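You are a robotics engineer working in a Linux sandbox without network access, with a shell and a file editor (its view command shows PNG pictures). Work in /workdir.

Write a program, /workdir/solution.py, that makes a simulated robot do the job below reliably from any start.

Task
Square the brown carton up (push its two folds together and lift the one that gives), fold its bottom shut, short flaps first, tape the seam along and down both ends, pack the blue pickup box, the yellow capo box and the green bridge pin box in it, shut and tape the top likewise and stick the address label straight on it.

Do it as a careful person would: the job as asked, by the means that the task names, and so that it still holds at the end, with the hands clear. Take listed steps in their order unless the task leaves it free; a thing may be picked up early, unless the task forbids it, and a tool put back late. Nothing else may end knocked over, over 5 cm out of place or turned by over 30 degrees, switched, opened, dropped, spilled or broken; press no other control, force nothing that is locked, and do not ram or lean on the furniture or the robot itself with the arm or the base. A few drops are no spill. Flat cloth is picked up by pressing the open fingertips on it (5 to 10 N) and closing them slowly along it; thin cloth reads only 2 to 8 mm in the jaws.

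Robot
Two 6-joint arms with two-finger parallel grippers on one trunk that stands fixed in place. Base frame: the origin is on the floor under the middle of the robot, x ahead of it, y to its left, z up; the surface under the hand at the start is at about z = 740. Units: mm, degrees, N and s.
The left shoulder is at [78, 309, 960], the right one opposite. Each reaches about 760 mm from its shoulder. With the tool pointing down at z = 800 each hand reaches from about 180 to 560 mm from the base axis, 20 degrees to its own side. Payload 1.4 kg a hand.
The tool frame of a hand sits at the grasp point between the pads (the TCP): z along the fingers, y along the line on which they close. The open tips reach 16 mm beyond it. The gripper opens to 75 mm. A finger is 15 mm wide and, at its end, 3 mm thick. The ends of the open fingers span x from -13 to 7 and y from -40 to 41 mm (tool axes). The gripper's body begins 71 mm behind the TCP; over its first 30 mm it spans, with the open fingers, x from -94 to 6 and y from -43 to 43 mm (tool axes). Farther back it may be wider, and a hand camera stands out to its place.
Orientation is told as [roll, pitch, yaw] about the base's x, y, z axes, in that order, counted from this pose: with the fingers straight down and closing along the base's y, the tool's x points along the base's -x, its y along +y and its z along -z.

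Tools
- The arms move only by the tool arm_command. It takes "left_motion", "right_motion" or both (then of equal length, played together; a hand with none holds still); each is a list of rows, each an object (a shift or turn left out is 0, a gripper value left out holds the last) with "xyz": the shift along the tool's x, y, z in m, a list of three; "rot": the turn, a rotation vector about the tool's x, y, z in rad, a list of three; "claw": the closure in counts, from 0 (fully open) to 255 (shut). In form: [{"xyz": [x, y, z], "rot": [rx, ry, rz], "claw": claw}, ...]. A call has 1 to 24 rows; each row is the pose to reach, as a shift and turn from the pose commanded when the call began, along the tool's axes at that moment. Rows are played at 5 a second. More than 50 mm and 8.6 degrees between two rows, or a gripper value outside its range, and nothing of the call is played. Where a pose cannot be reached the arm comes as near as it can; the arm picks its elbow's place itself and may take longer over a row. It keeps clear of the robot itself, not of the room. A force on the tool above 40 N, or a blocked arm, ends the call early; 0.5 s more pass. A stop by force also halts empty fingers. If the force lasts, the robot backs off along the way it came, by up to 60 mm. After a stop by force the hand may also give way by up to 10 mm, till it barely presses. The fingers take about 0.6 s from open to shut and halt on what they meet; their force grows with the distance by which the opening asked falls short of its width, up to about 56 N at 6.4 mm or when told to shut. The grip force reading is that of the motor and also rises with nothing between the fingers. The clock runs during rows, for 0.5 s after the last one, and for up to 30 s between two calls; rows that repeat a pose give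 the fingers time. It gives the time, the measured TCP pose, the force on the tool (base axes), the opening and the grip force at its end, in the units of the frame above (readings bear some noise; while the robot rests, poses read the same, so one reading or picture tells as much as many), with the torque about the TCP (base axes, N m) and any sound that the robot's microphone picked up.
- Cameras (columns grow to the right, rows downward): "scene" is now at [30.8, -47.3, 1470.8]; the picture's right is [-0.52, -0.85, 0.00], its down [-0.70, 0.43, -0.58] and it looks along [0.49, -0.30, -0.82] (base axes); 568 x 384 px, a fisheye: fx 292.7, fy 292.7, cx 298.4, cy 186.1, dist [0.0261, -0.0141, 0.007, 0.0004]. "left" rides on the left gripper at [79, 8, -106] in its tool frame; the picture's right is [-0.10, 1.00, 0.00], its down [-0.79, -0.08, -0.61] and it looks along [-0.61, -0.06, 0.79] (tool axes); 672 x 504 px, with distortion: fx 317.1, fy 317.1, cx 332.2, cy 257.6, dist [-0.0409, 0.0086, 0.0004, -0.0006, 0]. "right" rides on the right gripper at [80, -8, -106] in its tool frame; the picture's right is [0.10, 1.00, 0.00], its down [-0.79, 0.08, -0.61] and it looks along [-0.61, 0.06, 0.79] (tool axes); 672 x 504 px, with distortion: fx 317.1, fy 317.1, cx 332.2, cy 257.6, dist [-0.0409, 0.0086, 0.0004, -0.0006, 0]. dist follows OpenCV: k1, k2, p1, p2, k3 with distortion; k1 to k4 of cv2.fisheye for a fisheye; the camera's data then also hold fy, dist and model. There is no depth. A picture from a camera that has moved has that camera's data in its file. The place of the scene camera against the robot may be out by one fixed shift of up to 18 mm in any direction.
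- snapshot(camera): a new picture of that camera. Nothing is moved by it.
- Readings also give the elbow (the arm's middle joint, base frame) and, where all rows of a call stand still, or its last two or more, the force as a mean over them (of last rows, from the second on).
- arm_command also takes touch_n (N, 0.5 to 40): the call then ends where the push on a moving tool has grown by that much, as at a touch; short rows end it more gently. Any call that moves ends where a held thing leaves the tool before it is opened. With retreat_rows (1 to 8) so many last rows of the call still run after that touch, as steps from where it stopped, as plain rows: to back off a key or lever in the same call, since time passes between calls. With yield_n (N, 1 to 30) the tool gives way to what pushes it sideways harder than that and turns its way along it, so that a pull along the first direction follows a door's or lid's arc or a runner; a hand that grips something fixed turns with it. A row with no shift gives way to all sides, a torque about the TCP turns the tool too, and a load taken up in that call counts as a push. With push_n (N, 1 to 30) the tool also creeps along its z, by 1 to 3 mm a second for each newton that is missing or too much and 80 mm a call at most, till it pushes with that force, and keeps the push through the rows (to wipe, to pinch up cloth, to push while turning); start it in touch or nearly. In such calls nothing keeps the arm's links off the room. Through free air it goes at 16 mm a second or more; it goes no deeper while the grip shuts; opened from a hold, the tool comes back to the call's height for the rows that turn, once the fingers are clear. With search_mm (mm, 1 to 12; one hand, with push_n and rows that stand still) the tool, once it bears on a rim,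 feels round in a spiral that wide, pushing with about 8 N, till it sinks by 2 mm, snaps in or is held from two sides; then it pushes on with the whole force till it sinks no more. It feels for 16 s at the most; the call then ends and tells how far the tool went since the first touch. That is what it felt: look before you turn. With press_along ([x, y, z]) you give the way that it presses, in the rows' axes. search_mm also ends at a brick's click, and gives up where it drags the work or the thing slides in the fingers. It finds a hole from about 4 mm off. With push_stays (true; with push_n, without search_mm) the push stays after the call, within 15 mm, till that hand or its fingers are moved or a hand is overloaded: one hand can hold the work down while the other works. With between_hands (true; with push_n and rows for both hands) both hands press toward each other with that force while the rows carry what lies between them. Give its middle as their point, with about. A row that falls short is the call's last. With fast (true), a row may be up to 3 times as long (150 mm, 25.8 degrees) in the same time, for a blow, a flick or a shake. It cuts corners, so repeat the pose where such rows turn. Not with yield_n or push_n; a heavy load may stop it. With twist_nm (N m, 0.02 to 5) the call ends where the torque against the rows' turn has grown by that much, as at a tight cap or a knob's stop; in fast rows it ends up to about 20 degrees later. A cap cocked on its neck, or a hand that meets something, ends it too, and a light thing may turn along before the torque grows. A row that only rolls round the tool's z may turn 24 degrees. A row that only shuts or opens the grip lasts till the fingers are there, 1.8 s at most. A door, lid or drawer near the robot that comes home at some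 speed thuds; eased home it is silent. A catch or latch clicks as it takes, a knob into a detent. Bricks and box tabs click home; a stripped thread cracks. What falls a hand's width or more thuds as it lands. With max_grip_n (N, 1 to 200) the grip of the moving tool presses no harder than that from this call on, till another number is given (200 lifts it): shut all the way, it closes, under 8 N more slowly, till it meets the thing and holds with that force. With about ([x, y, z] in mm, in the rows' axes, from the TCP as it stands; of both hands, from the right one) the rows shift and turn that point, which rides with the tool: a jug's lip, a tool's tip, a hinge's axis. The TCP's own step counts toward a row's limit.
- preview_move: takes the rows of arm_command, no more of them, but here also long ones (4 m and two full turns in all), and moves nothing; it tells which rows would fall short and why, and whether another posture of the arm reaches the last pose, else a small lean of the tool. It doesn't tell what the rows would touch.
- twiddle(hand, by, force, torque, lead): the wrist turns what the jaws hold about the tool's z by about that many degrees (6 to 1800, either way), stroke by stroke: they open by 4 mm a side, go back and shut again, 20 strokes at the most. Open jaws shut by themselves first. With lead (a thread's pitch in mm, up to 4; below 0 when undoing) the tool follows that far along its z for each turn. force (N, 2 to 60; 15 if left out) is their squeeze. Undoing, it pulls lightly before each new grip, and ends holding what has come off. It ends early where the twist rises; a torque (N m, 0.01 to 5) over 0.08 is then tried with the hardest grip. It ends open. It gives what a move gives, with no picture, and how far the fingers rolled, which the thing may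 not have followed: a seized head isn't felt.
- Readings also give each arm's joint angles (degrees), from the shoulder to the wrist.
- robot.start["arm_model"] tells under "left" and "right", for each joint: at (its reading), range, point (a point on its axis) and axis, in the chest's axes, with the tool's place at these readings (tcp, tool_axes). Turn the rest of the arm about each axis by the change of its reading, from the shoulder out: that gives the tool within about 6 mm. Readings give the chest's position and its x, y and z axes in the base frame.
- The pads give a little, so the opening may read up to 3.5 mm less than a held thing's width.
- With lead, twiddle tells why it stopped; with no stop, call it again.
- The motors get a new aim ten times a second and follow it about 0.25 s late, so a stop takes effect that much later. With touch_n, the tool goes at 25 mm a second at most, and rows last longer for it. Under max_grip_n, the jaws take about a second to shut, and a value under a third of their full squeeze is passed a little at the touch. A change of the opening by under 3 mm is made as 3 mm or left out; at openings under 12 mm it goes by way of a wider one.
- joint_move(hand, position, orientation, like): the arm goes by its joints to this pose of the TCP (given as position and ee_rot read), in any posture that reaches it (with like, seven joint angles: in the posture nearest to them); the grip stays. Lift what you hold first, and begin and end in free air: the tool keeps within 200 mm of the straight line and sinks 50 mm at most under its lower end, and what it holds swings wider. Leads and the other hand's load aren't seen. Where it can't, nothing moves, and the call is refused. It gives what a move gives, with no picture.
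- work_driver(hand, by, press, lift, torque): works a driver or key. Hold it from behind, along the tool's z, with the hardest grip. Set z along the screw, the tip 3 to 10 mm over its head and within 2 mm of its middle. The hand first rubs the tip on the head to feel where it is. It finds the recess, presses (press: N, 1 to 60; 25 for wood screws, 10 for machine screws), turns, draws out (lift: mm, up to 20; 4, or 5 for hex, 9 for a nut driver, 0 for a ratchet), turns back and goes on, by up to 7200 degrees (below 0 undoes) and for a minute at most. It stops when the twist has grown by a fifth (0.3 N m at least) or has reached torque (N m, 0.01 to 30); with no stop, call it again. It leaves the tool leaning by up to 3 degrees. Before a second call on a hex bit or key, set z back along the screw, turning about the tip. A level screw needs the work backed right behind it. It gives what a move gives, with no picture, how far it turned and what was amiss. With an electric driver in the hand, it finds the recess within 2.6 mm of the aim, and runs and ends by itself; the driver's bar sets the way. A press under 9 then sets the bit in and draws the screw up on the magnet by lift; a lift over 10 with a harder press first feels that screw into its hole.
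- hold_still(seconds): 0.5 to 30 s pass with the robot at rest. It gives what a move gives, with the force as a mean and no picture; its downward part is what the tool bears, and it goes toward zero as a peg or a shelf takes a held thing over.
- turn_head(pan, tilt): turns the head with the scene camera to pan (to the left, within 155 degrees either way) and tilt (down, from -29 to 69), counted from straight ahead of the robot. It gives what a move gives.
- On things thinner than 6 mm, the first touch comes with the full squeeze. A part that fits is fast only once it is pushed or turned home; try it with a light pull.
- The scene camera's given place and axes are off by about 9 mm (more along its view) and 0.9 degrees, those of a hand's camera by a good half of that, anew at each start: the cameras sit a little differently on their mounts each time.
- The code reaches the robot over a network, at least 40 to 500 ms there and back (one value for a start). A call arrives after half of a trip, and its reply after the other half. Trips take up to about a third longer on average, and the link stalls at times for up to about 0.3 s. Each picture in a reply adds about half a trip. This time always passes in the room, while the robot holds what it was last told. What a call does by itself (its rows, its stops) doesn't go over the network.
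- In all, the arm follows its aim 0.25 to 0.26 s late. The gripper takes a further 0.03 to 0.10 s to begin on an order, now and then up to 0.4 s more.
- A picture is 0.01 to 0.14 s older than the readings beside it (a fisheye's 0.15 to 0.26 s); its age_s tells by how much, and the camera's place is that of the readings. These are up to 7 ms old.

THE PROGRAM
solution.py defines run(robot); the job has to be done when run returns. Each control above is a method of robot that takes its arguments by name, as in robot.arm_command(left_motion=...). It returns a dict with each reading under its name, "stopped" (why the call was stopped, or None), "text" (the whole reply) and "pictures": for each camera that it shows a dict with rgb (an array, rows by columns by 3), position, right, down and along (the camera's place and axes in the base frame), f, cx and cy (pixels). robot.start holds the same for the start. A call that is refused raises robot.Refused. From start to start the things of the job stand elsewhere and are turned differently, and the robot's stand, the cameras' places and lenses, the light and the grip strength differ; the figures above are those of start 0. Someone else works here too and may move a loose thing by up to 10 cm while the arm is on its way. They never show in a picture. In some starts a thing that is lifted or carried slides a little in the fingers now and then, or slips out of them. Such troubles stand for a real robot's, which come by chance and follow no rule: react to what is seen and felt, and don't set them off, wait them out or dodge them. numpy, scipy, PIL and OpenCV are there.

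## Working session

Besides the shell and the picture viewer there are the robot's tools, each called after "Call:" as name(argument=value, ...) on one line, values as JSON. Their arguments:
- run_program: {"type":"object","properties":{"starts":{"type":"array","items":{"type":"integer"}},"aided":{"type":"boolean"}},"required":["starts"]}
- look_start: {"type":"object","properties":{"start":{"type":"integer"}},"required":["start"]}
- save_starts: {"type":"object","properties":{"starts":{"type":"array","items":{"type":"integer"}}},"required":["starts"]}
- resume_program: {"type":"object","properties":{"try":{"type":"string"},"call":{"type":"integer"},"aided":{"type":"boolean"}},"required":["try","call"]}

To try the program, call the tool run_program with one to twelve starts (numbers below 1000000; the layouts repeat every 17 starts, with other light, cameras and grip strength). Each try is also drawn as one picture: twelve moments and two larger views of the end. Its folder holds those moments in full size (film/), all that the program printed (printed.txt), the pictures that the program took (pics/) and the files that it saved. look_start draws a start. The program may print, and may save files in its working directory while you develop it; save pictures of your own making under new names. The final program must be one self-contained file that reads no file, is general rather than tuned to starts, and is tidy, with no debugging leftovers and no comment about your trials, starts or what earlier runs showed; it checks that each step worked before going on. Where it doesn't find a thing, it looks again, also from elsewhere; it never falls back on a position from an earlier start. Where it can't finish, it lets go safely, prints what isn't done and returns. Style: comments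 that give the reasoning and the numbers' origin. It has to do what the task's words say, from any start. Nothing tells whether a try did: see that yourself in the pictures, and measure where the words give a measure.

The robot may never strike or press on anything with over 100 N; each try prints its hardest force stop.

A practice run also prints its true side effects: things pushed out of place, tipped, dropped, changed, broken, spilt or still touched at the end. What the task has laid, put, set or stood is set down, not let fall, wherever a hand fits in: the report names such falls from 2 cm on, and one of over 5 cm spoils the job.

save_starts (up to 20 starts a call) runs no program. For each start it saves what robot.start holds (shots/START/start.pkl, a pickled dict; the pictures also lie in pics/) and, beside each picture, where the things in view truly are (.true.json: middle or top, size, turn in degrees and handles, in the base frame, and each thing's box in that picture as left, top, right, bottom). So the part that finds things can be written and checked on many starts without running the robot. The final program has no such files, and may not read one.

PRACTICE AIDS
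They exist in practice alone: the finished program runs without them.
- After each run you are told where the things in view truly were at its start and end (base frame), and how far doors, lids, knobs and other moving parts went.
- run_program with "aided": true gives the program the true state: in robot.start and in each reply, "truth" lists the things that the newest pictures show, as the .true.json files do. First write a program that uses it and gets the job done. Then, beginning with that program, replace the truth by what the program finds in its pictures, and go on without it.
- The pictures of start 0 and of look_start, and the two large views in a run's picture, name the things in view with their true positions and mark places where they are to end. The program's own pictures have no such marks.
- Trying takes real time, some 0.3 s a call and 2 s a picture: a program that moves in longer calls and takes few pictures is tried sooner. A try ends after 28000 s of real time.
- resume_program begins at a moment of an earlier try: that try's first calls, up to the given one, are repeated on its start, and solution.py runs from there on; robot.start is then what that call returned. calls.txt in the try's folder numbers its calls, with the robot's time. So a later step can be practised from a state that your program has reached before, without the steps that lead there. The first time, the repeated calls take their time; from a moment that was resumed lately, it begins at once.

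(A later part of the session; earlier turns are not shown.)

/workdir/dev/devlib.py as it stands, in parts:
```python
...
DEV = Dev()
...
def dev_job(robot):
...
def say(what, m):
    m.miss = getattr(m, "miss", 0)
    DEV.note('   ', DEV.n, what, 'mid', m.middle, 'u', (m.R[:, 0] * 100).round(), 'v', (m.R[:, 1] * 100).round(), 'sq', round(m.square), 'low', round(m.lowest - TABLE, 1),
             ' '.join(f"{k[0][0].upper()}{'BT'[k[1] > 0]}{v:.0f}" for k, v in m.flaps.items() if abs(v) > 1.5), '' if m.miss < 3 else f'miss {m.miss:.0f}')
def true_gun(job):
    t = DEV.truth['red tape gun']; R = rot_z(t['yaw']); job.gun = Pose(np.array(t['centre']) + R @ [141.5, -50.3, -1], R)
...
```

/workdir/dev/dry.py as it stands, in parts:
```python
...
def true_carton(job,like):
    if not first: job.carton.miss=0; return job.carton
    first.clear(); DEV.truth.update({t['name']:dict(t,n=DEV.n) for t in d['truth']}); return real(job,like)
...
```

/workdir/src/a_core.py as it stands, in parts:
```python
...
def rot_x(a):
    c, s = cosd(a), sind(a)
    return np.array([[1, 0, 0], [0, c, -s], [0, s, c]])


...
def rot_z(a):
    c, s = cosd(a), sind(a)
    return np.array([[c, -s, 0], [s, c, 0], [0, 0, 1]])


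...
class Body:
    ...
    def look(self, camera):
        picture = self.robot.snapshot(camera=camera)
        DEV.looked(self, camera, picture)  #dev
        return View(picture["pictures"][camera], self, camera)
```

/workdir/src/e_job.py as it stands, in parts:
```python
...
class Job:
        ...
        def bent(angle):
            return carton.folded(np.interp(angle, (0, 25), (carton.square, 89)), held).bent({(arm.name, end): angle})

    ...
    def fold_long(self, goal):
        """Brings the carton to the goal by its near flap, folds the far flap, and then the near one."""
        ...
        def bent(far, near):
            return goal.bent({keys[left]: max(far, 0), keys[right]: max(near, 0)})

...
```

```bash
cd /workdir; cat src/d_carton.py src/d_gun.py; sed -n 1,215p src/e_job.py
```

```text
# ------------------------------------------------------------------ the carton

CARD = 3.5
LONG, WIDE, TALL = 220.0, 150.0, 101.5      # inside; the folds hinge at the inner faces
FLAP = 74.7


class Carton:
    """The carton in its own axes: x along its length to the right, y from its bottom to its top.

    Its origin is the middle of the front wall's inner face, and z points from there into it.
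    square is the angle of the folds: 0 when flat, 90 when squared up.
    """
    SIDES = ("front", "right", "back", "left")

    def __init__(self, p, R, square, flaps=None):
        self.p, self.R, self.square = np.array(p, float), R, square
        self.flaps = dict(flaps or {(side, end): 0.0 for side in self.SIDES for end in (-1, 1)})

    def at(self, x=0.0, y=0.0, z=0.0):
        return self.p + self.R @ [x, y, z]

    @property
    def middle(self):
        return self.at(x=WIDE / 2 * cosd(self.square), z=WIDE / 2 * sind(self.square))

    def moved(self, middle, R):
        return Carton(middle - R @ self.R.T @ (self.middle - self.p), R, self.square, self.flaps)

    def folded(self, square, fixed="front"):
        """The carton with its folds at another angle, and one long wall where it was."""
        shift = self.wall(fixed).p - Carton(self.p, self.R, square).wall(fixed).p
        return Carton(self.p + shift, self.R, square, self.flaps)

    def bent(self, flaps):
        return Carton(self.p, self.R, self.square, {**self.flaps, **flaps})

    @property
    def upper_end(self):
        return 1 if self.R[2, 1] > 0 else -1

    @property
    def near_side(self):
        return "front" if self.R[0, 2] > 0 else "back"

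    @property
    def far_side(self):
        return "back" if self.R[0, 2] > 0 else "front"

    def wall(self, side):
        """A wall as a block: x along it, y to the top, z inward."""
        c, s = WIDE * cosd(self.square), WIDE * sind(self.square)
        x, z, angle, length = {"front": (0, 0, 0, LONG), "back": (c, s, 180, LONG),
                               "right": (c / 2 + LONG / 2, s / 2, self.square, WIDE),
                               "left": (c / 2 - LONG / 2, s / 2, self.square + 180, WIDE)}[side]
        R = self.R @ rot_y(-angle)
        return Block(self.at(x=x, z=z) - CARD / 2 * R[:, 2], R, [length, TALL, CARD])

    def flap(self, side, end, angle=None):
        """A flap (end -1: at the bottom, 1: at the top) as a block in the axes of its wall."""
        wall = self.wall(side)
        R = wall.R @ rot_x(end * (self.flaps[side, end] if angle is None else angle))
        hinge = wall.at(y=end * (TALL / 2 - (0 if side in ("front", "back") else CARD)))    # short ones lie deeper
        return Block(hinge + end * FLAP / 2 * R[:, 1], R, [2 * wall.half[0] - 2 * CARD, FLAP, CARD])

    def blocks(self, without=()):
        return [self.wall(side) for side in self.SIDES] + [self.flap(*key) for key in self.flaps if key not in without]

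    @property
    def lowest(self):
        return min(block.p[2] - abs(block.R[2]) @ block.half for block in self.blocks())

    def set_down(self, middle, R):
        """The carton standing on the table with these axes, its middle over the given point."""
        carton = self.moved(middle, R)
        return carton.moved(middle + (TABLE - carton.lowest) * Z, R)

    def way_to(self, goal, steps):
        """The carton as it turns and shifts evenly to the goal, always on the table."""
        poses = (Pose(self.middle, self.R).toward(Pose(goal.middle, goal.R), t) for t in np.linspace(0, 1, steps + 1))
        return [self.set_down(pose.p, pose.R) for pose in poses]


# ---------------------------------------------------------------- the tape gun
# Its axes: the origin in the middle of the roller, x from the handle toward the head, y toward the
# blade, z along the roller to the open side, which is up where it lies.

ROLLER = 12.0
ROLL, ROLL_RADIUS = np.array([-102.5, 60.3, 0]), 52.5
HANDLE = np.array([-182.0, 32, -5])
SLANT = 10.0
GUN_WEIGHT, GUN_MIDDLE = 4.2, np.array([-120.0, 45, 0])
GUN_BALLS = np.array([[*ROLL[:2] + 28 * np.array([cosd(a), sind(a)]), 0, 28] for a in range(0, 360, 45)] +
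                     [[-x, 32, 0, 15] for x in (160, 190, 250, 285)] + [[-45, 22, z, 14] for z in (-16, 14)] +
                     [[0, 0, z, 9] for z in (-18, 16)])


def gun_in_tool(slant):
    """The gun's pose in the frame of the tool that holds it, the camera toward its head."""
    R = (rot_z(180) @ rpy(0, slant, 0)).T
    return Pose(-R @ HANDLE, R)


def wielding(held, roller, R):
    """The tool's pose, bearing the gun's weight, for a pose of the gun."""
    tool = R @ held.R.T
    return Pose(roller - tool @ held.p, tool).pushing(GUN_WEIGHT * Z, roller + R @ GUN_MIDDLE)


def gun_axes(way, lean):
    """The gun upright on its way, the blade behind, the handle leaning ahead."""
    x, y = -sind(lean) * way - cosd(lean) * Z, -cosd(lean) * way + sind(lean) * Z
    return np.column_stack([x, y, np.cross(x, y)])


def on_seam(carton, s):
    """The roller's middle, and the way that it presses, s mm along the tape from the middle of the seam."""
    way = carton.R[:, 0] * np.sign(carton.R[1, 0])
    flat, arc = LONG / 2 + CARD, np.pi / 2 * ROLLER
    bend = np.sign(s) * np.clip(90 * (abs(s) - flat) / arc, 0, 90)
    out = cosd(bend) * Z + sind(bend) * way
    return carton.middle + np.clip(s, -flat, flat) * way + (TALL / 2 + CARD / 2 - max(0, abs(s) - flat - arc)) * Z + ROLLER * out, -out


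# --------------------------------------------------------------------- the job

def stowed(arm):
    """A pose beside the trunk, from which the arm hides nothing of the table."""
    return Pose([90, -560 * arm.side, 950], rpy(0, 0, -120 if arm.side > 0 else 85))


def leaning(toward, by, camera):
    """Tool axes with the fingers leaning from straight down, and the camera on the given side."""
    return axes(sind(by) * unit(toward) - cosd(by) * Z, np.asarray(camera, float))


def touching(spot, inward, R):
    """The pose at which the foremost edge of the shut fingertips meets a face at this spot."""
    return tip_at(spot - (abs(inward @ R[:, :2]) @ [7.5, 3]) * inward, R)


def finger_outline():
    """Points along the edges of the shut fingers' first 5 cm, in the tool frame."""
    ends, roots = np.vstack([finger_points(0, side) for side in (1, -1)]).reshape(2, 2, 4, 3).swapaxes(0, 1)
    return (ends + np.linspace(0, 0.6, 48)[:, None, None, None] * (roots - ends)).reshape(-1, 3)


OUTLINE = finger_outline()


def against(flap, end, along, lever, R, force):
    """The pose at which the shut fingers push a flap with their tip this far from its crease.

    Where they lean over the flap's edge, they bear on that instead, like a wedge; the push is square
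    to the faces that touch. Also gives the wedge's slope.
    """
    points = (OUTLINE - TIP * Z) @ R.T @ flap.R + [along, end * (lever - FLAP / 2), 0]
    first, less = (points[np.argmax(np.where(end * points[:, 1] < FLAP / 2 - cut, points[:, 2], -np.inf))] for cut in (0, 8))
    pose, slope = tip_at(flap.at(along, end * (lever - FLAP / 2), -CARD / 2 - first[2]), R), (first[2] - less[2]) / 8
    return pose.pushing(force * flap.R @ [0, -end * slope, 1], flap.at(*first[:2])), slope


def pushed_to(upright, end, pose):
    """The angle to which fingers at this pose have pushed a flap, given as it stood upright."""
    points = (pose.p + OUTLINE @ pose.R.T - upright.at(y=-end * FLAP / 2)) @ upright.R
    up, inward = end * points[:, 1], points[:, 2]
    radius = np.hypot(up, inward)
    return np.max(np.where(radius < FLAP, wrap(atan2d(inward, up) - 60) + 60 + atan2d(CARD / 2, radius), -90))


def pinching(arm, flap, end, slant, along, depth, back=0):
    """The pose at which a hand holds a long flap: coming from its own side, slanted to the flap's edge."""
    inward, u = -end * flap.R[:, 1], flap.R[:, 0] * arm.side * np.sign(flap.R[1, 0])
    return Pose(flap.p - (along + 10 * back) * u + (depth - FLAP / 2 - back * (depth + 22)) * inward,
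                axes(cosd(slant) * u + sind(slant) * inward, cosd(slant) * inward - sind(slant) * u))


class Job:
    def __init__(self, robot):
        self.body = Body(robot)
        self.left, self.right = self.body.arms
        self.carton = None
        self.things = {}        # name: blocks of what else stands on the table
        self.load = {self.left: None, self.right: None}

    def other(self, arm):
        return self.left if arm is self.right else self.right

    def shape(self, arm, width=None):
        return Shape(arm, arm.width if width is None else width, self.load[arm])

    def around(self, carton=None, without=(), other=None):
        """The obstacles: the things, the carton (as it is, or as given) and maybe another arm."""
        blocks = [b for name, some in self.things.items() if name not in without for b in some]
        return Obstacles(blocks + (carton or self.carton).blocks(without), other)

    def travel(self, goals, widths=None, exact=True):
        """Takes arms by free ways to their goals, one after the other."""
        for arm, goal in goals.items():
            other = self.other(arm)
            width = (widths or {}).get(arm, arm.width)
            arm.trim = np.zeros(6)
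            rows = route(self.shape(arm, max(width, arm.width)), self.around(other=(self.shape(other), other.goal)),
                         arm.goal, goal)
            if not self.body.play({arm: rows}, widths):
                raise Trouble(f"the {arm.name} arm met something on its way")
        if exact:
            self.body.settle(*goals)

    # ---------------------------------------------------------------- squaring

    def square_up(self, shift=85.0):
        body, left, right, flat = self.body, self.left, self.right, self.carton
        u = flat.R[:, 0]

        def at(angle):
            """The carton on its way up; it is pushed to the right to make room for the left hand."""
            return Carton(flat.p + u * shift * np.clip((angle - 88) / 4, 0, 1), flat.R, angle)

        def hold(angle, force, y, roll, R):
            # The left fingers lean toward the carton, so that only their lowest edge meets the fold:
            # on the upper layer, a push would hold the carton shut.
            late, raised = np.clip((angle - 88) / 4, 0, 1), np.clip((angle - 65) / 20, 0, 1)
            tip = at(angle).at(-LONG / 2 - 4 - 2 * raised, y, 3 - CARD + 18 * raised)
            return tip_at(tip, R @ rpy(-roll - late * (57 - roll), 0, 0)).pushing(force * u - np.clip((60 - angle) / 3, 0, 7) * Z, tip)

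        def lead(angle, force, y, R):
            # The fold lies against the side of the right fingers, 18 mm up, where they are 10 mm from
            # their middle; from 110 degrees on, their tip bears on the wall.
            depth = np.clip(angle / 5, 4, 18)
            out = CARD + 3 + depth * max(0.385, -cosd(angle) / sind(angle))
            tip = at(angle).at(LONG / 2 + WIDE * cosd(angle) + out, y, WIDE * sind(angle) - depth)
            along = unit(at(angle).at(-LONG / 2, y) - tip) - np.clip((angle - 100) / 50, 0, 1) * Z
            return tip_at(tip, R).pushing(force * unit(along), tip)

        near = {a: self.around(at(a)) for a in (2, 46, 88, 92, 135)}
        options = []
        for y, roll, pitch, yaw in itertools.product((0, -25, 25, -42, 42), (43, 37, 31), (0, 10, 20), (0, 12, -12)):
            way = (y, roll, flat.R @ rot_z(90 + yaw) @ rot_y(-pitch))
            stations = [(hold(2, 0, *way).shifted(-8 * u + 30 * Z), near[2]), (hold(2, 30, *way), near[88]),
                        (hold(92, 6, *way), near[92])]
            options.append((abs(y) / 300 + pitch / 100 + abs(yaw) / 100 + (43 - roll) / 40,
                            self.shape(left, 0), stations, way))
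        by_left = best_of(options, "hold the left fold")
        options = []
        for pitch, yaw in itertools.product((0, 15, 28, -12), (0, 15, -15)):
            way = (by_left[0], flat.R @ rot_z(90 + yaw) @ rpy(0, -pitch, 0))
            stations = [(lead(a, f, *way), near[a]) for a, f in ((2, 30), (46, 10), (88, 5), (92, 5), (135, 8))]
            options.append((abs(pitch) / 100 + abs(yaw) / 100, self.shape(right, 0), stations, way))
        by_right = best_of(options, "lead the right fold")

        def push(*steps, speed=40):
            body.play({left: [hold(a, f * (0.7 if a > 40 else 1), *by_left) for a, f in steps],
                       right: [lead(a, f, *by_right) for a, f in steps]})

        def ramp(a, b, n):
            return np.linspace(a, b, n + 1)[1:]

        foot, fold = hold(2, 0, *by_left).pushing(7 * Z), lead(2, 0, *by_right)
        foot = Pose(foot.p, foot.R)
        self.travel({left: foot.shifted(-9 * u + 30 * Z), right: fold.shifted(10 * u + 30 * Z)}, {left: 0, right: 0}, False)
        body.move({left: foot.shifted(-8 * u + 3 * Z), right: fold.shifted(10 * u + 2 * Z)}, speed=30)
        body.settle(left, right, within=2)
        body.move({left: foot.shifted(-2 * Z).pushing(2 * u), right: lead(2, 2, *by_right)}, speed=15)
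        def span():
            return np.linalg.norm(np.subtract(*(arm.pose.p + TIP * arm.pose.R[:, 2] for arm in body.arms)))

        push(*ramp((2, 2), (2, 10), 4), *ramp((2, 10), (11, 13), 5), (11, 13), (11, 13))
        flat_span = span()
        for force in (28, 33, 36):
            push(*ramp((11, 13), (13, force), 7), (13, force), (13, force), *ramp((13, force), (24, 18), 4),
                 *ramp((24, 18), (36, 13), 5), (36, 13))
            DEV.note(force, round(span() - flat_span, 1)); self.check('f')  #dev
            if span() < flat_span - 11:     # open to 36 degrees, the folds are 17 mm nearer
                break
            push(*ramp((36, 13), (11, 13), 9))
        else:
            raise Trouble("the carton does not open")
        push(*ramp((36, 13), (54, 6), 6), *ramp((54, 6), (88, 3), 12), *ramp((88, 3), (92, 3), 9))
        self.check('90')  #dev
        push(*ramp((92, 3), (120, 4), 10))
        self.check('120')  #dev
        push(*ramp((120, 4), (137, 6), 7))
        self.check('137')  #dev
        push(*ramp((137, 6), (137, 10), 4))
        self.check('137+')  #dev
        push(*ramp((137, 10), (132, 3), 4), *ramp((132, 3), (92, 0), 10))
        body.move({left: left.goal.shifted(-25 * u + 15 * Z), right: right.goal.shifted(40 * u + 10 * Z)}, speed=60)
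        self.check('released')  #dev
        self.carton = at(92).folded(85)

    # ---------------------------------------------------------------- turning

    def slide(self, goal):
        """Moves the lying carton over the table between the fingertips, low down, where they don't skew it."""
        body, first = self.body, self.carton
        way, sense = first.way_to(goal, 12), np.sign(turn_of(goal.R @ first.R.T)[2])
        near = [(carton, self.around(carton)) for carton in way[::4]]

        def press(arm, carton, gap, lean, aside, follow):
            wall = carton.wall(arm.name)
            spot = wall.at(x=np.sign(wall.R[2, 0]) * (32 - WIDE / 2), z=-CARD / 2) + 32 * sense * arm.side * np.cross(Z, carton.R[:, 0])
            u = rot_z(aside) @ (follow * carton.R[:, 0] + (1 - follow) * way[6].R[:, 0])
            return touching(spot, wall.R[:, 2], leaning(-arm.side * u, lean, np.cross(u, Z))).shifted(-gap * wall.R[:, 2])

        hows = {}
        for arm in body.arms:
            shape = self.shape(arm, 0)
            hows[arm] = best_of([(abs(how[0] - 32) / 60 + abs(how[1]) / 100 + (1 - how[2]) / 10, shape,
                                  [(press(arm, carton, 0, *how), around) for carton, around in near] +
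                                  [(press(arm, carton, 15, *how), around) for carton, around in (near[0], near[-1])], how)
                                 for how in itertools.product((26, 32, 40, 50), (0, 15, -15, 30, -30), (1, 0.5, 0))], "slide the carton")
        self.travel({arm: press(arm, first, 15, *how) for arm, how in hows.items()}, dict.fromkeys(hows, 0))
        body.move({arm: press(arm, first, -5, *how) for arm, how in hows.items()}, speed=30)
        self.check('held')  #dev
        body.play({arm: [press(arm, carton, -5, *how).pushing(1.5 * carton.wall(arm.name).R[:, 2]) for carton in way + way[-1:]]
                   for arm, how in hows.items()})
        body.move({arm: press(arm, goal, 15, *how) for arm, how in hows.items()}, speed=40)
        self.check('slid'); say('   plan', goal)  #dev
        self.carton = goal

    def stand_up(self, goal, ahead=25):
        """Takes the lying carton by the upper flap of its near end, and rolls it onto the goal.

        The flap's crease would not bear the carton, so its far edge stays on the table all the way.
        """
        body, arm, end, first = self.body, self.left, goal.upper_end, self.carton
        key = ("back" if first.R[2, 2] > 0 else "front", end)
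        way = first.way_to(goal, 24)
        bends = np.interp(range(25), (0, 16, 24), (ahead, ahead, 0))
        near = [(carton, bend, self.around(carton, without=[key])) for carton, bend in zip(way[::4], bends[::4])]

        def grasp(carton, bend, back, slant, along, depth):
            flap, u = carton.flap(*key, -bend), carton.R[:, 0]
            inward = -end * flap.R[:, 1]
            return Pose(flap.p + along * u + (depth - FLAP / 2 - back * (depth + 22)) * inward - back * 10 * u,
                        axes(cosd(slant) * u + sind(slant) * inward, inward))
```

```bash
cd /workdir; sed -n 215,420p src/e_job.py; cat dev/devlib.py dev/dry.py dev/b.py dev/off.py
```

```text
                        axes(cosd(slant) * u + sind(slant) * inward, inward))

        def entry(back, *how):
            return Pose(grasp(first, 0, back, *how).p, grasp(first, ahead, back, *how).R)

        shape = self.shape(arm, 30)
        how = best_of([(abs(how[1] + 20) / 150 + (18 - how[2]) / 30 + abs(how[0] - 30) / 60, shape,
                        [(entry(1, *how), near[0][2]), (entry(0, *how), near[0][2]), (grasp(goal, 0, 1, *how), near[-1][2])] +
                        [(grasp(carton, bend, 0, *how), around) for carton, bend, around in near], how)
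                       for how in itertools.product((22, 30, 40, 50), (0, -20, -40), (18, 12))], "hold a flap")
        self.travel({arm: entry(1, *how)}, {arm: 40})
        body.move({arm: entry(0, *how)}, speed=50)
        self.check('in')  #dev
        body.move({arm: grasp(first, ahead, 0, *how)}, speed=30, widths={arm: 0})
        body.grip({arm: 0})
        self.check('gripped')  #dev
        DEV.note('width', arm.width)  #dev
        for k in range(1, 25, 4):
            body.play({arm: [grasp(carton, bend, 0, *how).pushing(Z) for carton, bend in zip(way[k:k + 4], bends[k:])]})
            self.check('turn'); say('   plan', way[k + 3]); DEV.note('       ', arm.pose.p - arm.goal.p, turn_of(arm.pose.R @ arm.goal.R.T))  #dev
        body.move({arm: grasp(goal, 0, 0, *how)})
        body.grip({arm: 24})
        body.move({arm: grasp(goal, 0, 1, *how)}, speed=60)
        self.check('let go')  #dev
        self.carton = goal

    # ---------------------------------------------------------------- folding

    def hold_flap(self, arm, goal, alongs, other=None):
        """Takes the upright near flap in the jaws, so that the hand also has room with the carton at the goal.

        Returns the hand's pose as a function of the carton and of how far (0 to 1) it has backed off.
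        """
        key, shape = (goal.near_side, goal.upper_end), self.shape(arm, 30)
        places = [(self.carton, self.around(without=[key])), (goal, self.around(goal, [key], other))]
        how = best_of([(abs(how[0] - 45) / 100 + abs(alongs[0] - how[1]) / 60, shape,
                        [(pinching(arm, carton.flap(*key), key[1], *how, back), around)
                         for carton, around in places for back in (0, 1)], how)
                       for how in itertools.product((22, 30, 38, 45, 55, 65, 78, 90), alongs, (18,))], "hold a flap")

        def grasp(carton, back=0):
            return pinching(arm, carton.flap(*key), key[1], *how, back)

        self.travel({arm: grasp(self.carton, 1)}, {arm: 34})
        self.body.move({arm: grasp(self.carton)}, speed=60)
        self.body.grip({arm: 0})
        return grasp

    def fold_short(self, arm):
        """Folds the short flap on this arm's side, while the other hand holds the near long flap."""
        body, carton, other = self.body, self.carton, self.other(arm)
        end, inward, holding, held = carton.upper_end, -arm.side * carton.R[:, 0], other.goal, carton.near_side
        near = -carton.wall(held).R[:, 2]

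        def bent(angle):
            return carton.folded(np.interp(angle, (0, 25), (carton.square, 89)), held).bent({(arm.name, end): angle})

        def on_flap(angle, force, lean, pitch, spin):
            flap, late = bent(angle).flap(arm.name, end), np.interp(angle, (55, 100), (0, 1))
            lean = np.interp(angle, (100, 140), (lean, 0.7 * lean))
            R = axes(np.tan(np.radians([lean, pitch])) @ [inward, -near] - Z, near) @ rot_z(-late * spin * arm.side)
            beside = max(11 + np.tan(np.radians(pitch)) * (FLAP + 4 - 62 * cosd(angle)),
                         np.interp(angle + 12 * arm.side, (45, 100, 120, 150), (0, 90, 90, 65)))
            spot = flap.at(x=np.sign(flap.R[:, 0] @ near) * (WIDE / 2 - beside), y=end * (62 - FLAP / 2), z=-CARD / 2)
            return touching(spot, flap.R[:, 2], R).pushing(force * flap.R[:, 2], spot)

        shape = self.shape(arm, 0)
        around = {a: self.around(bent(max(a, 0)), other=(self.shape(other), holding)) for a in (-18, 15, 45, 70, 90, 115, 130, 147)}
        how = best_of([(abs(how[0] - 15) / 60 + how[1] / 30 + abs(how[2] - 90) / 200, shape,
                        [(on_flap(a, 5 * (a > 0), *how), room) for a, room in around.items()], how)
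                       for how in itertools.product((5, 15, 25, 30, 35), (0, 4, 8, 12, 18, 24), (90, 70, 110))], "fold a short flap")

        def push(poses):
            body.play({arm: poses, other: [holding.pushing(-pose.force * [1, 1, 0], pose.p) for pose in poses]})

        def note(what):  #dev
            self.check(what); f = self.seen.flap(arm.name, end); tip = arm.pose.p + 16 * arm.pose.R[:, 2]  #dev
            DEV.note('      ', *[(a.pose.p - a.goal.p) for a in body.arms], 'F', arm.force_at(tip) @ f.R, 'tip', (tip - f.p) @ f.R)  #dev
        self.travel({arm: on_flap(-18, 0, *how)}, {arm: 0})
        push([on_flap(a, np.interp(a, (0, 35), (1, 5.5)), *how) for a in np.arange(-14, 47, 5)])
        note('46')  #dev
        push([on_flap(a, 5, *how) for a in np.arange(50, 99, 4)])
        note('98')  #dev
        push([on_flap(102, 5, *how).pushing(n * carton.R[:, 0] * np.sign(near @ np.cross(Z, carton.R[:, 0]))) for n in (1, 2, 2, 0, -2, -2, 0, 2, 2, 1)])
        note('wiggled')  #dev
        push([on_flap(a, 5, *how) for a in (*range(105, 150, 5), 148, 148)])
        note('148')  #dev
        push([on_flap(a, np.interp(a, (80, 145), (0, 4)), *how) for a in range(140, 60, -10)])
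        body.move({arm: arm.goal.shifted(30 * Z)})
        self.check('released')  #dev
        self.carton = bent(85)

    def bend(self, arm, key, on_flap, first, last, usual, brace):
        """Pushes a flap round in steps, harder where it lags, so the push never points far from its way.

        on_flap(angle, force) is the hand's pose, usual(angle) the force that the crease takes, and
        brace(pose) the other hand's pose. That hand also tells how far the carton gives way.
        """
        other, upright = self.other(arm), self.carton.flap(*key, 0)
        angle, aim, force, extra, anchor, shift = first, first, 0.0, 0.0, other.pose.p, NONE
        while angle < last - 5:
            before, aim = (aim, force), min(max(angle, first) + 14, last)
            force = usual(aim) + extra
            poses = [on_flap(*step).shifted(shift) for step in np.linspace(before, (aim, force), 5)[1:]]
            self.body.play({arm: poses, other: [brace(pose) for pose in poses]})
            shift = upright.R[:, 2] * (upright.R[:, 2] @ (other.pose.p - anchor))
            angle = pushed_to(upright, key[1], arm.pose.shifted(-shift))
            self.check(f'bend {aim:.0f} {force:.1f} -> {angle:.0f}'); DEV.note('      ', *[(a.pose.p - a.goal.p, a.force_at(a.pose.p + 16 * a.pose.R[:, 2])) for a in self.body.arms])  #dev
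            extra = max(0, extra + np.clip((aim - angle - 3) / 4, -2, 2))
            if extra > 8:
                raise Trouble("a flap is jammed")

    def fold_long(self, goal):
        """Brings the carton to the goal by its near flap, folds the far flap, and then the near one."""
        body, left, right, first = self.body, self.left, self.right, self.carton
        end, u = goal.upper_end, goal.R[:, 0]
        keys = {left: (goal.far_side, end), right: (goal.near_side, end)}

        def on_flap(arm, angle, force, lean, heading, roll):
            flap, toward = goal.flap(*keys[arm], angle), -arm.side * rot_z(-arm.side * heading) @ u
            along = arm.side * np.sign(flap.R[:, 0] @ u) * np.interp(angle, (30, 80), (0, 14))
            return against(flap, end, along, np.interp(angle, (30, 80), (56, 60)),
                           leaning(toward, lean, -toward) @ rot_z(roll), force)

        def bent(far, near):
            return goal.bent({keys[left]: max(far, 0), keys[right]: max(near, 0)})

        def plan(arm, cartons, other):
            near, shape = [self.around(carton, [keys[arm]], other) for carton in cartons], self.shape(arm, 0)
            how = best_of([(abs(how[0] - 40) / 60 + abs(how[1]) / 100 + abs(on_flap(arm, 0, 0, *how)[1] - 0.7) / 1.5, shape,
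                            [(on_flap(arm, a, 8 * (a > 0), *how)[0], around) for a, around in zip(angles, near)], how)
                           for how in itertools.product((30, 40, 50, 60), range(-15, 61, 15), range(-90, 91, 15))], "fold a long flap")
            return lambda angle, force: on_flap(arm, angle, force, *how)[0]

        def usual(angle):
            return np.interp(angle, (0, 22, 45), (1, 7, 8.5))

        angles = (-18, 15, 50, 90)
        far = plan(left, [bent(a, 0) for a in angles], None)
        grasp = self.hold_flap(right, goal, (20, 35, 50, 65, 80), (self.shape(left, 0), *(far(a, 0) for a in angles)))
        body.play({right: [grasp(carton) for carton in first.way_to(goal, 10)]})
        body.settle(right, within=2)
        self.carton, hinge = goal, goal.wall(goal.near_side).at(y=end * TALL / 2)
        self.check('placed'); say('   plan', goal)  #dev
        self.travel({left: far(-18, 0)}, {left: 0})
        self.bend(left, keys[left], far, -10, 90, usual,
                  lambda pose: grasp(goal).pushing(-pose.force * [1, 1, 0], np.r_[pose.p[:2], hinge[2]]))
        holding = Pose(left.goal.p, left.goal.R).pushing(-11 * Z, left.goal.p + TIP * left.goal.R[:, 2])
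        body.move({left: holding, right: grasp(goal)})
        self.carton = bent(90, 0)
        body.grip({right: 24})
        body.move({right: grasp(goal, 1)}, speed=60)
        near = plan(right, [bent(90, a) for a in angles], (self.shape(left, 0), holding))
        self.travel({right: near(-18, 0)}, {right: 0})
        self.bend(right, keys[right], near, -10, 90, usual, lambda pose: holding.pushing(-0.4 * pose.force * [1, 1, 0]))
        body.move({arm: Pose(arm.pose.p + 60 * Z, arm.goal.R) for arm in keys}, speed=40)
        self.check('released')  #dev
        self.carton = bent(50, 50)

    # ---------------------------------------------------------------- taping

    def take_gun(self):
        """Takes the gun by its handle. Where the wrist can't turn far enough, the jaws turn the gun."""
        body, arm, gun = self.body, self.right, self.gun
        self.held = gun_in_tool(SLANT)

        def grasp(turned, up):
            return Pose(gun.p + gun.R @ HANDLE + up * Z, rot_z(turned) @ gun.R @ self.held.R.T)

        turned = next((a for a in range(0, 30, 2) if min(arm.room(grasp(a, up)) for up in (0, 70)) > 3), None)
        DEV.note('dry', 'turned', turned)  #dev
        self.travel({arm: grasp(turned, 70)}, {arm: 60})
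        body.move({arm: grasp(turned, 0)}, speed=50)
        body.grip({arm: 0})
        body.grip({arm: 0})
        del self.things["red tape gun"]
        self.load[arm] = np.column_stack([self.held.p + GUN_BALLS[:, :3] @ self.held.R.T, GUN_BALLS[:, 3]])
        R = rot_z(turned) @ gun.R
        body.move({arm: [wielding(self.held, grasp(turned, up).p - R @ HANDLE, R) for up in (0, 80)]}, speed=60)

    def straddle(self, s, above, force, lean, heading, camera):
        """The left hand's pose with one fingertip on each long flap."""
        way = self.carton.R[:, 0] * np.sign(self.carton.R[1, 0])
        toward, tip = -rot_z(heading) @ way, self.carton.middle + s * way + (TALL / 2 + CARD / 2 + above) * Z
        return touching(tip, -Z, leaning(toward, lean, camera * toward)).pushing(-force * Z, tip)

    def hold_shut(self, s, how):
        body, arm, carton = self.body, self.left, self.carton
        self.travel({arm: self.straddle(s, 70, 0, *how)}, {arm: OPEN})
        for above, force, width in ((38, 0, OPEN), (25, 7, 62), (13, 11, 46), (3, 14, 32), (0, 15, 26)):
            body.move({arm: self.straddle(s, above, force, *how)}, speed=30, widths={arm: width})
            self.check(f'shut {above}'); DEV.note('      ', arm.pose.p - arm.goal.p, arm.force_at(arm.pose.p + 16 * arm.pose.R[:, 2]), arm.width)  #dev
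        self.carton = carton.bent({(side, carton.upper_end): 90 for side in carton.SIDES})

    def rolling(self, s, lean, force, gap=0.0, drag=0.0):
        roller, press = on_seam(self.carton, s)
        way = self.carton.R[:, 0] * np.sign(self.carton.R[1, 0])
        ahead = np.cross(press, np.cross(way, -Z))
        return wielding(self.held, roller - gap * press, gun_axes(way, lean)).pushing(force * press + drag * ahead, roller)

    def check(self, what):  #dev
        self.seen = true_carton(self, getattr(self, 'seen', self.carton)); say(what, self.seen)  #dev


import os, time, warnings
warnings.simplefilter('ignore')
np.set_printoptions(precision=1, suppress=True, linewidth=200)
class Dev:
    """development hooks: logging, state saving for resume"""
    def __init__(s):
        s.f = open('log.txt', 'w', buffering=1) if os.path.exists('.link') else None
        s.n = 0; s.truth = {}; s.states = {}; s.pics = []; s.keep = False; s.t0 = time.time(); s.quiet = False
    def note(s, *a): print(*a, file=s.f)
    def hook(s, robot):
        dev = s
        class Proxy:
            start = robot.start; Refused = robot.Refused
            def __getattr__(p, name):
                def g(**kw):
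                    dev.n += 1; r = getattr(robot, name)(**kw); dev.eat(r); return r
                return g
        s.eat(robot.start); return Proxy()
    def eat(s, r):
        for t in r.get('truth', []): s.truth[t['name']] = dict(t, n=s.n)
    def moved(s, b, paths):
        r = b.reply
        if r['stopped']: s.note(s.n, 'STOP', r['stopped'], [l for l in r['text'].split('\n') if ':' not in l[:30] or 'short' in l][:3])
        extra = [l for l in r['text'].split('\n') if any(w in l for w in ('sound', 'heard', 'short', 'clear of'))]
        if extra: s.note(s.n, 'TEXT', extra)
        if not s.quiet:
            for a in paths: s.note(s.n, a.name[0], 'goal', a.goal.p, 'err', a.pose.p - a.goal.p, turn_of(a.pose.R @ a.goal.R.T), 'F', a.goal.force, r[a.name + '_contact_force'], 'w', a.width)
        s.save(b)
    def save(s, b):
        s.states[s.n] = pickle.dumps(dict(head=b.head, truth=s.truth, extra=getattr(s, 'extra', None), arms=[{k: (('P', v.__dict__) if isinstance(v, Pose) else v) for k, v in a.__dict__.items()} for a in b.arms]))
        pickle.dump(s.states, open('states.pkl', 'wb'))
    def restore(s, b):
        if RESUME is None: return False
        import base64
        s.n = RESUME[0]; d = pickle.loads(base64.b64decode(RESUME[1])); b.head = d['head']; s.truth = {**d['truth'], **s.truth}; s.extra = d['extra']
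        for a, v in zip(b.arms, d['arms']):
            for k, x in v.items(): setattr(a, k, Pose(**x[1]) if isinstance(x, tuple) and isinstance(x[0], str) else x)
        return True
    def looked(s, b, cam, r):
        c = r['pictures'][cam]; k = 1 if cam == 'scene' else -1
        cv2.imwrite(f'v{s.n:03d}{cam[0]}.jpg', c['rgb'][::k, ::k, ::-1], [1, 93])
        d = dict(c); d['rgb'] = cv2.imencode('.png', c['rgb'])[1]
        pickle.dump(dict(n=s.n, cam=cam, pic=d, reply={k: v for k, v in b.reply.items() if k not in ('pictures', 'truth', 'text')}, truth=r.get('truth'),
                         cal=([(a.offset, a.shift, a.camera) for a in b.arms], b.head)), open(f'p{s.n:03d}.pkl', 'wb'))
    def chose(s, what, e, score):
        shape, st, ans = s.best; txt = ''
        if e < 0.5:
            k = int(np.argmin([ease(shape, [x]) for x in st])); txt = f'station {k}/{len(st)} ' + why(st[k][1], shape, st[k][0])
        s.note('choose', what, round(e, 2), round(score, 2), [x for x in ans if np.ndim(x) == 0] if isinstance(ans, tuple) else '', txt)
    def state(s, what=''):
        o = []
        for n, t in s.truth.items():
            if t['n'] < s.n - 2: continue
            if n == 'brown carton': o.insert(0, f"C{t['centre']} y{t['yaw']} t{t['tilt']}")
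            elif n.startswith('brown carton') and 'now' in t: o.append(''.join(w[0] for w in n.split()[2:]).upper() + f"={t['now']:.0f}")
        s.note('   ', s.n, what, ' '.join(o[:1] + sorted(o[1:])))
def why(obs,shape,pose):
    points, radii, want = shape.spheres(pose)
    out = abs((points - obs.p[:, None]) @ obs.R) - obs.half[:, None]
    gap = (np.linalg.norm(np.maximum(out, 0), axis=2) + np.minimum(out.max(2), 0))-radii-want
    b,k=np.unravel_index(gap.argmin(),gap.shape)
    return f"room {shape.arm.room(pose):.0f} q {shape.arm.joints_for(pose).round()} gap {gap.min():.1f} block {b} {obs.p[b]} ball {shape.balls[k] if k<len(shape.balls) else k-len(shape.balls)}"
RESUME = None
DEV = Dev()
CAL11 = dict(left=([-0.15, 0.24, 0.18, 1.57, -0.64, -1.6], [3.6, -3.4, 0]), right=([0.29, -0.44, 0.44, 2.22, 1.09, -1.27], [8.06, -1.5, 0]))
def true_things(job):
    T = DEV.truth
    for n in ('blue pickup box', 'yellow capo box', 'green bridge pin box', 'label feeder', 'red tape gun'):
        if n in T: job.things[n] = [Block(T[n]['centre'], rot_z(T[n]['yaw']), T[n]['size'])]
    if 'red tape gun' in T:
        g = job.things['red tape gun'][0]
        job.things['red tape gun'] = [Block(g.at(-90, -18), g.R, [126, 30, 40]), Block(g.at(30, 15), g.R, [88, 88, 58]), Block(g.at(100, -35), g.R @ rot_z(-25), [115, 40, 58])]
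def dev_job(robot):
    job = Job(DEV.hook(robot)); b = job.body
    if not DEV.restore(b):
        for a in b.arms: a.offset, a.shift = map(np.array, CAL11[a.name])
        b.start_afresh()
        b.take(b.robot.turn_head(pan=-15, tilt=55))
        b.play({a: a.swing(a.goal, stowed(a)) for a in b.arms}); b.look('scene')
        DEV.truth.update({'red tape gun': dict(centre=[420, -524, 769], size=[307, 125, 58], yaw=2, n=0), 'label feeder': dict(centre=[610, 99, 777], size=[120, 118, 75], yaw=-85, n=0)})
    true_things(job); job.things['leaflet'] = [leaflet_block([679, -207], -87)]
    return job
def true_carton(job, like):
    """the carton as the truth has it (hinge pivots give the axes)"""
    job.body.look('scene'); T = DEV.truth; c = T['brown carton']
    fresh = {k[13:]: t for k, t in T.items() if k.startswith('brown carton ') and t['n'] >= DEV.n - 1}
    a = next((t['now'] if k != 'back wall' else 180 - t['now'] for k, t in fresh.items() if k.endswith('wall')), like.square)
    flaps = {**like.flaps, **{(k.split()[0], 1 if 'top' in k else -1): t['now'] for k, t in fresh.items() if k.endswith('flap')}}
    def model(x): return Carton(x[:3], turn(x[3:]) @ like.R, a, flaps)
    def res(x):
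        m = model(x); r = [m.wall('front').p - c['centre']] if c['n'] >= DEV.n - 1 else []
        for k, t in fresh.items():
            if k.endswith('wall'): r.append(m.wall(k.split()[0]).p - t['centre'])
            elif k.endswith('flap'): r.append(m.flap(k.split()[0], 1 if 'top' in k else -1).p - t['centre'])
        return np.r_[np.ravel(r), x[3:] * 1e-3]
    s = least_squares(res, np.r_[like.p, 0, 0, 0]); m = model(s.x); m.miss = abs(s.fun).max(); return m
def say(what, m):
    m.miss = getattr(m, "miss", 0)
    DEV.note('   ', DEV.n, what, 'mid', m.middle, 'u', (m.R[:, 0] * 100).round(), 'v', (m.R[:, 1] * 100).round(), 'sq', round(m.square), 'low', round(m.lowest - TABLE, 1),
             ' '.join(f"{k[0][0].upper()}{'BT'[k[1] > 0]}{v:.0f}" for k, v in m.flaps.items() if abs(v) > 1.5), '' if m.miss < 3 else f'miss {m.miss:.0f}')
def true_gun(job):
    t = DEV.truth['red tape gun']; R = rot_z(t['yaw']); job.gun = Pose(np.array(t['centre']) + R @ [141.5, -50.3, -1], R)
def gun_note(job, what=''):
    job.body.look('scene'); t = DEV.truth.get('red tape gun'); R = job.right.pose
    if not t or t['n'] < DEV.n: return DEV.note('   ', DEV.n, what, 'gun unseen')
    G = Pose(R.p + R.R @ job.held.p, R.R @ job.held.R)
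    c = G.p + G.R @ [-141.5, 50.3, 1]; h = G.p + G.R @ [-235, 32, 1]
    DEV.note('   ', DEV.n, what, 'gun true-model (gun axes): centre', (t['centre'] - c) @ G.R, 'handle', (t['handles'][0] - h) @ G.R, 'tilt', t['tilt'], round(np.degrees(np.arccos(G.R[2, 2]))), 'w', job.right.width, job.body.reply['right_grip_force'])
def leaflet_block(c, yaw):
    R = rot_z(yaw); return Block(np.r_[c[:2], 873] + R @ [0, -29, 0], R @ rot_x(-27), [420, 4, 297])
# dry.py run call < experiment : builds solution.py (as b.py) and runs it on an ideal robot; planned carton stands in for the truth
import sys,subprocess,os,glob
exp=sys.stdin.read(); open("/workdir/tmp/last_exp.py","w").write(exp); subprocess.run([sys.executable,'/workdir/dev/b.py']+sys.argv[1:],input=exp,text=True)
os.chdir('/workdir/tmp'); exec(open('/workdir/solution.py').read()); src=open('/workdir/dev/off.py').read(); exec(src[src.index('class Fake'):])
rs=[d for d in recs(sys.argv[1]) if d['truth']]; d=min(rs,key=lambda d:abs(d['n']-int(sys.argv[2])-.6))
robot=Dry(d['reply']); first=[True]; real=true_carton
robot.snapshot=lambda camera:None; robot.hold_still=lambda seconds:robot.r
def true_carton(job,like):
    if not first: job.carton.miss=0; return job.carton
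    first.clear(); DEV.truth.update({t['name']:dict(t,n=DEV.n) for t in d['truth']}); return real(job,like)
Body.look=lambda *a:None; DEV.save=lambda b:None; Body.settle=lambda *a,**k:None
def note(*a):
    if a[0] in('choose','route','dry'): print(*a)
DEV.note=note; Dev.moved=lambda s,b,paths:(min(a.room(p) for a,ps in paths.items() for p in ps)<5) and print('  room',[(a.name,round(min(a.room(p) for p in ps))) for a,ps in paths.items()])
try: run(robot); print('dry ok', robot.rows/5,'s')
except Trouble as e: print('TROUBLE',e)
# b.py [run call] < experiment : build solution.py from src/*.py + dev hooks + the experiment on stdin
import sys,pickle,glob,base64
lib=''.join(open(f).read() for f in sorted(glob.glob('/workdir/src/*.py')))+open('/workdir/dev/devlib.py').read()
if len(sys.argv)>2:
    h=pickle.load(open(f'/workdir/runs/{sys.argv[1]}/states.pkl','rb')); n=int(sys.argv[2])
    lib=lib.replace('RESUME = None',f'RESUME = ({n}, {base64.b64encode(h[n])!r})')
open('/workdir/solution.py','w').write(lib+sys.stdin.read())
# offline helper: from off import *  (library + loaders of saved pictures)
import glob,sys
exec(''.join(open(f).read() for f in sorted(glob.glob('/workdir/src/*.py')))+open('/workdir/dev/devlib.py').read())
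class Fake:
    def __init__(s,reply): s.start=reply
def recs(run): return [pickle.load(open(f,'rb')) for f in sorted(glob.glob(f'/workdir/runs/{run}/p[0-9]*.pkl'))]
def view_of(d,b=None,cal=False):
    b=b or Body(Fake(d['reply'])); b.take(d['reply'])
    if cal:
        for a,c in zip(b.arms,d['cal'][0]): a.offset,a.shift,a.camera=c
        b.head=d['cal'][1]
    p=dict(d['pic']); p['rgb']=cv2.imdecode(p['rgb'],1); return View(p,b,d['cam'])
class Dry:
    """a robot that goes exactly where it is told"""
    class Refused(Exception): pass
    def __init__(s,reply):
        s.start=s.r=dict(reply,stopped=None,text='',pictures={}); s.rows=0
        s.pose={h:Pose(reply[h+'_position'],rpy(*reply[h+'_ee_rot'])) for h in('left','right')}
    def arm_command(s,**k):
        s.r=dict(s.r)
        for h in s.pose:
            if h+'_motion' in k:
                m=k[h+'_motion'][-1]; P=s.pose[h]; P=s.pose[h]=Pose(P.p+P.R@m['xyz']*1000,P.R@turn(np.degrees(m['rot']))); n=len(k[h+'_motion'])
                s.r[h+'_position']=P.p; s.r[h+'_ee_rot']=Rotation.from_matrix(P.R@np.diag([-1.,1,-1])).as_euler('xyz',degrees=True)
                if 'claw' in m: s.r[h+'_grip_width']=75*(1-m['claw']/255)
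        s.rows+=n; return s.r
def dry_job(run='030_start11'):
    DEV.truth=pickle.load(open(f'/workdir/runs/{run}/truth.pkl','rb')); DEV.quiet=True; DEV.save=lambda b:None
    job=Job(Dry(recs(run)[0]['reply'])); true_things(job); c=DEV.truth['brown carton']
    job.carton=Carton([*c['centre'][:2],743.5],rot_z(c['yaw']),2); job.check=lambda w:None; job.body.settle=lambda *a,**k:None
    job.things['leaflet']=[Block(job.carton.at(0,290,130),job.carton.R@rot_x(-20),[380,10,280])]
    return job
def survey(n): return f'030_start{n}' if n in (0,1,2,3,4,5,10,11) else f'064_start{n}'
def layout(n): return pickle.load(open(f'/workdir/runs/{survey(n)}/truth.pkl','rb'))
```

View /workdir/start0/pics/000_scene.png

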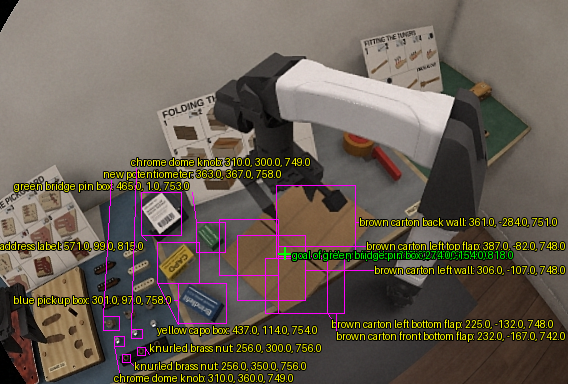

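```bash
cd /workdir; cat tmp/e60.py; echo -----; cat tmp/tape_head.py; echo -----; cat tmp/e63.py; echo ----; cat dev/lg.sh dev/short.sh dev/mont.py dev/crop.py dev/py; ls tmp | tr '\n' ' '
```

```text
def run(robot):
    job = dev_job(robot); DEV.quiet=True; b=job.body; L,R=b.arms
    job.carton = true_carton(job, Carton([369,-179,866],rot_z(-91)@rot_x(-90),88).bent({('left',-1):88,('right',-1):88})); true_gun(job)
    job.take_gun(); gun_note(job)
    how=(52,0,-1)
    job.travel({R:job.rolling(-182,12,0,60)})
    job.hold_shut(60,how)
    job.carton=true_carton(job,job.carton)
    b.move({R:job.rolling(-182,12,0,15)}); b.settle(R); job.check('before')
    def note(w):
        job.check(w); p=R.pose.p+R.pose.R@job.held.p; g=R.goal.p+R.goal.R@job.held.p
        DEV.note('      roller',p-job.seen.middle,'err',p-g,'F',R.force_at(p),'w',R.width,L.pose.p-L.goal.p,[t for t in DEV.truth.values() if 'tape' in t['name'] and 'gun' not in t['name']])
    hold=L.goal
    def go(*steps,speed=30):
        rows=R.line([job.rolling(*s) for s in steps],speed)
        b.play({R:rows,L:[hold.pushing(-0.7*r.force*[1,1,0]) for r in rows]})
    go((-182,12,0,0),(-182,12,7,0),(-182,12,7,0),speed=15); note('pressed')
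    go((-150,12,7,0,2)); note('up')
    go((-132,12,7,0,2),(-126,12,7,0,2),(-120,12,7,0,2),(-113,12,8,0,2),(-90,12,8,0,2),speed=20); note('edge')
    go((-40,12,8,0,2)); note('-40'); b.look('left')
    go((5,12,8,0,2)); note('5'); b.look('left')
-----
def start(robot):
    global job,b,L,R,note,go
    job = dev_job(robot); DEV.quiet=True; b=job.body; L,R=b.arms
    job.carton = true_carton(job, Carton([369,-179,866],rot_z(-91)@rot_x(-90),88).bent({(s,-1):90 for s in Carton.SIDES}))
    job.held=gun_in_tool(SLANT); job.things.pop('red tape gun',None)
    job.load[R] = np.column_stack([job.held.p + GUN_BALLS[:, :3] @ job.held.R.T, GUN_BALLS[:, 3]])
    def note(w):
        job.check(w); p=R.pose.p+R.pose.R@job.held.p; g=R.goal.p+R.goal.R@job.held.p; G=R.pose.R@job.held.R
        DEV.note('      roller',p-job.seen.middle,'err',p-g,'lean',round(atan2d(-G[1,0],-G[2,0])),'F',R.force_at(p)-GUN_WEIGHT*Z,[t for t in DEV.truth.values() if 'tape' in t['name'] and 'gun' not in t['name']])
    def go(*steps,speed=30):
        b.play({R:R.line([job.rolling(*s) for s in steps],speed,20)})
-----
def start(robot):
    global job,b,L,R,note,go
    job = dev_job(robot); DEV.quiet=True; b=job.body; L,R=b.arms
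    job.carton = true_carton(job, Carton([369,-179,866],rot_z(-91)@rot_x(-90),88).bent({(s,-1):90 for s in Carton.SIDES}))
    job.held=gun_in_tool(SLANT); job.things.pop('red tape gun',None)
    job.load[R] = np.column_stack([job.held.p + GUN_BALLS[:, :3] @ job.held.R.T, GUN_BALLS[:, 3]])
    def note(w):
        job.check(w); p=R.pose.p+R.pose.R@job.held.p; g=R.goal.p+R.goal.R@job.held.p; G=R.pose.R@job.held.R
        DEV.note('      roller',p-job.seen.middle,'err',p-g,'lean',round(atan2d(-G[1,0],-G[2,0])),'F',R.force_at(p)-GUN_WEIGHT*Z,[t for t in DEV.truth.values() if 'tape' in t['name'] and 'gun' not in t['name']])
    def go(*steps,speed=30):
        b.play({R:R.line([job.rolling(*s) for s in steps],speed,20)})
def run(robot):
    start(robot)
    go((5,12,7))
    b.move({L:job.straddle(60,0,0,52,0,-1)}); b.move({L:job.straddle(120,50,0,52,0,-1)}); note('left off')
    m=job.carton.middle
    job.travel({L:aimed(m+[-60,430,-10],m+[0,110,10],0,L)},{L:OPEN},False); b.look('left')
    go((100,40,7)); note('100'); b.look('left')
    go((113,48,6),(118,50,4),(122,52,2),(127,55,0,-1),(132,55,0,-2),speed=10); note('132'); b.look('left')
    go((170,55,0,-6),speed=20); note('170'); b.look('left')
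    go((205,55,0,-10),speed=20); note('205'); b.look('left')
    for lean in (45,38,30,22):
        go((205,lean,0,-10)); note(f'lean {lean}'); b.look('left')
    go((205,22,0,30)); note('off'); b.look('left')
----
#!/bin/bash
# lg.sh [n] [width] [dir]
D=${3:-$(/workdir/dev/short.sh)}; sed 's/[A-Z][BT]F=-\?[01] //g; s/[A-Z][BT]F=-\?[01]$//; s/goal \[[^]]*\] //; s/  */ /g; s/\[ /[/g; s/\. / /g; s/ \]/]/g' $D/log.txt | tail -n ${1:-40} | cut -c1-${2:-130}; tail -5 $D/printed.txt
#!/bin/bash
# newest run folder
ls -dt /workdir/runs/*/ | head -1
import sys,cv2,numpy as np,os
# mont.py out cols scale files... (suffix :r rotates by 180)
out,cols,sc=sys.argv[1],int(sys.argv[2]),float(sys.argv[3]); ims=[]
for f in sys.argv[4:]:
    rot=f.endswith(':r'); f=f[:-2] if rot else f
    im=cv2.imread(f)
    if rot: im=im[::-1,::-1].copy()
    im=cv2.resize(im,None,fx=sc,fy=sc,interpolation=cv2.INTER_CUBIC if sc>1 else cv2.INTER_AREA)
    cv2.putText(im,os.path.basename(f)[:-4],(4,16),0,.5,(0,255,255),1); ims.append(im)
H=max(i.shape[0] for i in ims); W=max(i.shape[1] for i in ims)
ims=[cv2.copyMakeBorder(i,0,H-i.shape[0],0,W-i.shape[1],0) for i in ims]
while len(ims)%cols: ims.append(np.zeros_like(ims[0]))
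cv2.imwrite(out,np.vstack([np.hstack(ims[i:i+cols]) for i in range(0,len(ims),cols)]))
import sys,cv2,numpy as np
# crop.py out scale file[:r],x0,y0,x1,y1 ...   (coordinates after the optional 180 deg turn)
out,sc=sys.argv[1],float(sys.argv[2]); ims=[]
for a in sys.argv[3:]:
    f,*b=a.split(','); x0,y0,x1,y1=map(int,b)
    im=cv2.imread(f[:-2] if f.endswith(':r') else f)
    if f.endswith(':r'): im=im[::-1,::-1]
    im=cv2.resize(im[y0:y1,x0:x1],None,fx=sc,fy=sc,interpolation=cv2.INTER_CUBIC)
    im=(255*(im/255.)**0.7).astype(np.uint8); ims.append(im)
H=max(i.shape[0] for i in ims)
cv2.imwrite(out,np.hstack([cv2.copyMakeBorder(i,0,H-i.shape[0],0,4,0) for i in ims]))
#!/bin/bash
PYTHONPATH=$PYTHONPATH:/workdir/dev exec python "$@"
029_start10.fit 029_start10.trk 029_start11.fit 029_start11.trk 029_start3.fit 029_start3.trk a.png ba.py c.png camerr.py cams51.pkl d.png dbg1.py dbg2.py e50.py e60.py e60b.py e61.py e63.py fit.py fit2.py fr.py g.py geo.py last_exp.py lay.py layouts.pkl m.jpg m.png m2.png m3.png o.png o1 o2 run.py s0big.png scan1.py scenes0.png scenes1.png stab.py t.py tape_head.py top.py turnplan.py views.py x_pivot.py 
```

```bash
cd /workdir; cat > tmp/e65.py <<'E'
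def run(robot):
    job = dev_job(robot); DEV.quiet=True; b=job.body; L,R=b.arms
    job.carton = true_carton(job, Carton([338,-193,866],rot_z(-77)@rot_x(-90),88).bent({('right',-1):78,('left',-1):86})); true_gun(job)
    say('start',job.carton)
    goal=job.carton.folded(89).set_down(np.array([425,-215,866.]),rot_z(-75)@rot_x(-90))
    job.fold_long(goal)
    b.look('scene')
E
python dev/dry.py 050_start11 111 < tmp/e65.py
```

```text
choose fold a long flap 1.0 0.65 [60, 0, 0] 
choose hold a flap 0.12 -0.08 [65, 20, 18] station 3/4 room 1 q [   1.    7.   89.   87.   64. -104.] gap 68.9 block 16 [ 445.1 -287.6  920.8] ball [  7. -15.  16.   0.]
route right 0.0 6 [12. 13.] 
  room [('right', 5)]
route left 0.0 11 [13. -9.] [39, 44, 40, 36, 27, 20, 14, 18, 10, 2, -8]
dry unreachable [(2, 4, array([ 539. , -171.5,  982.4]), array([204., 148., 206., 117., 209., 150.]))]
TROUBLE the left arm cannot reach
```

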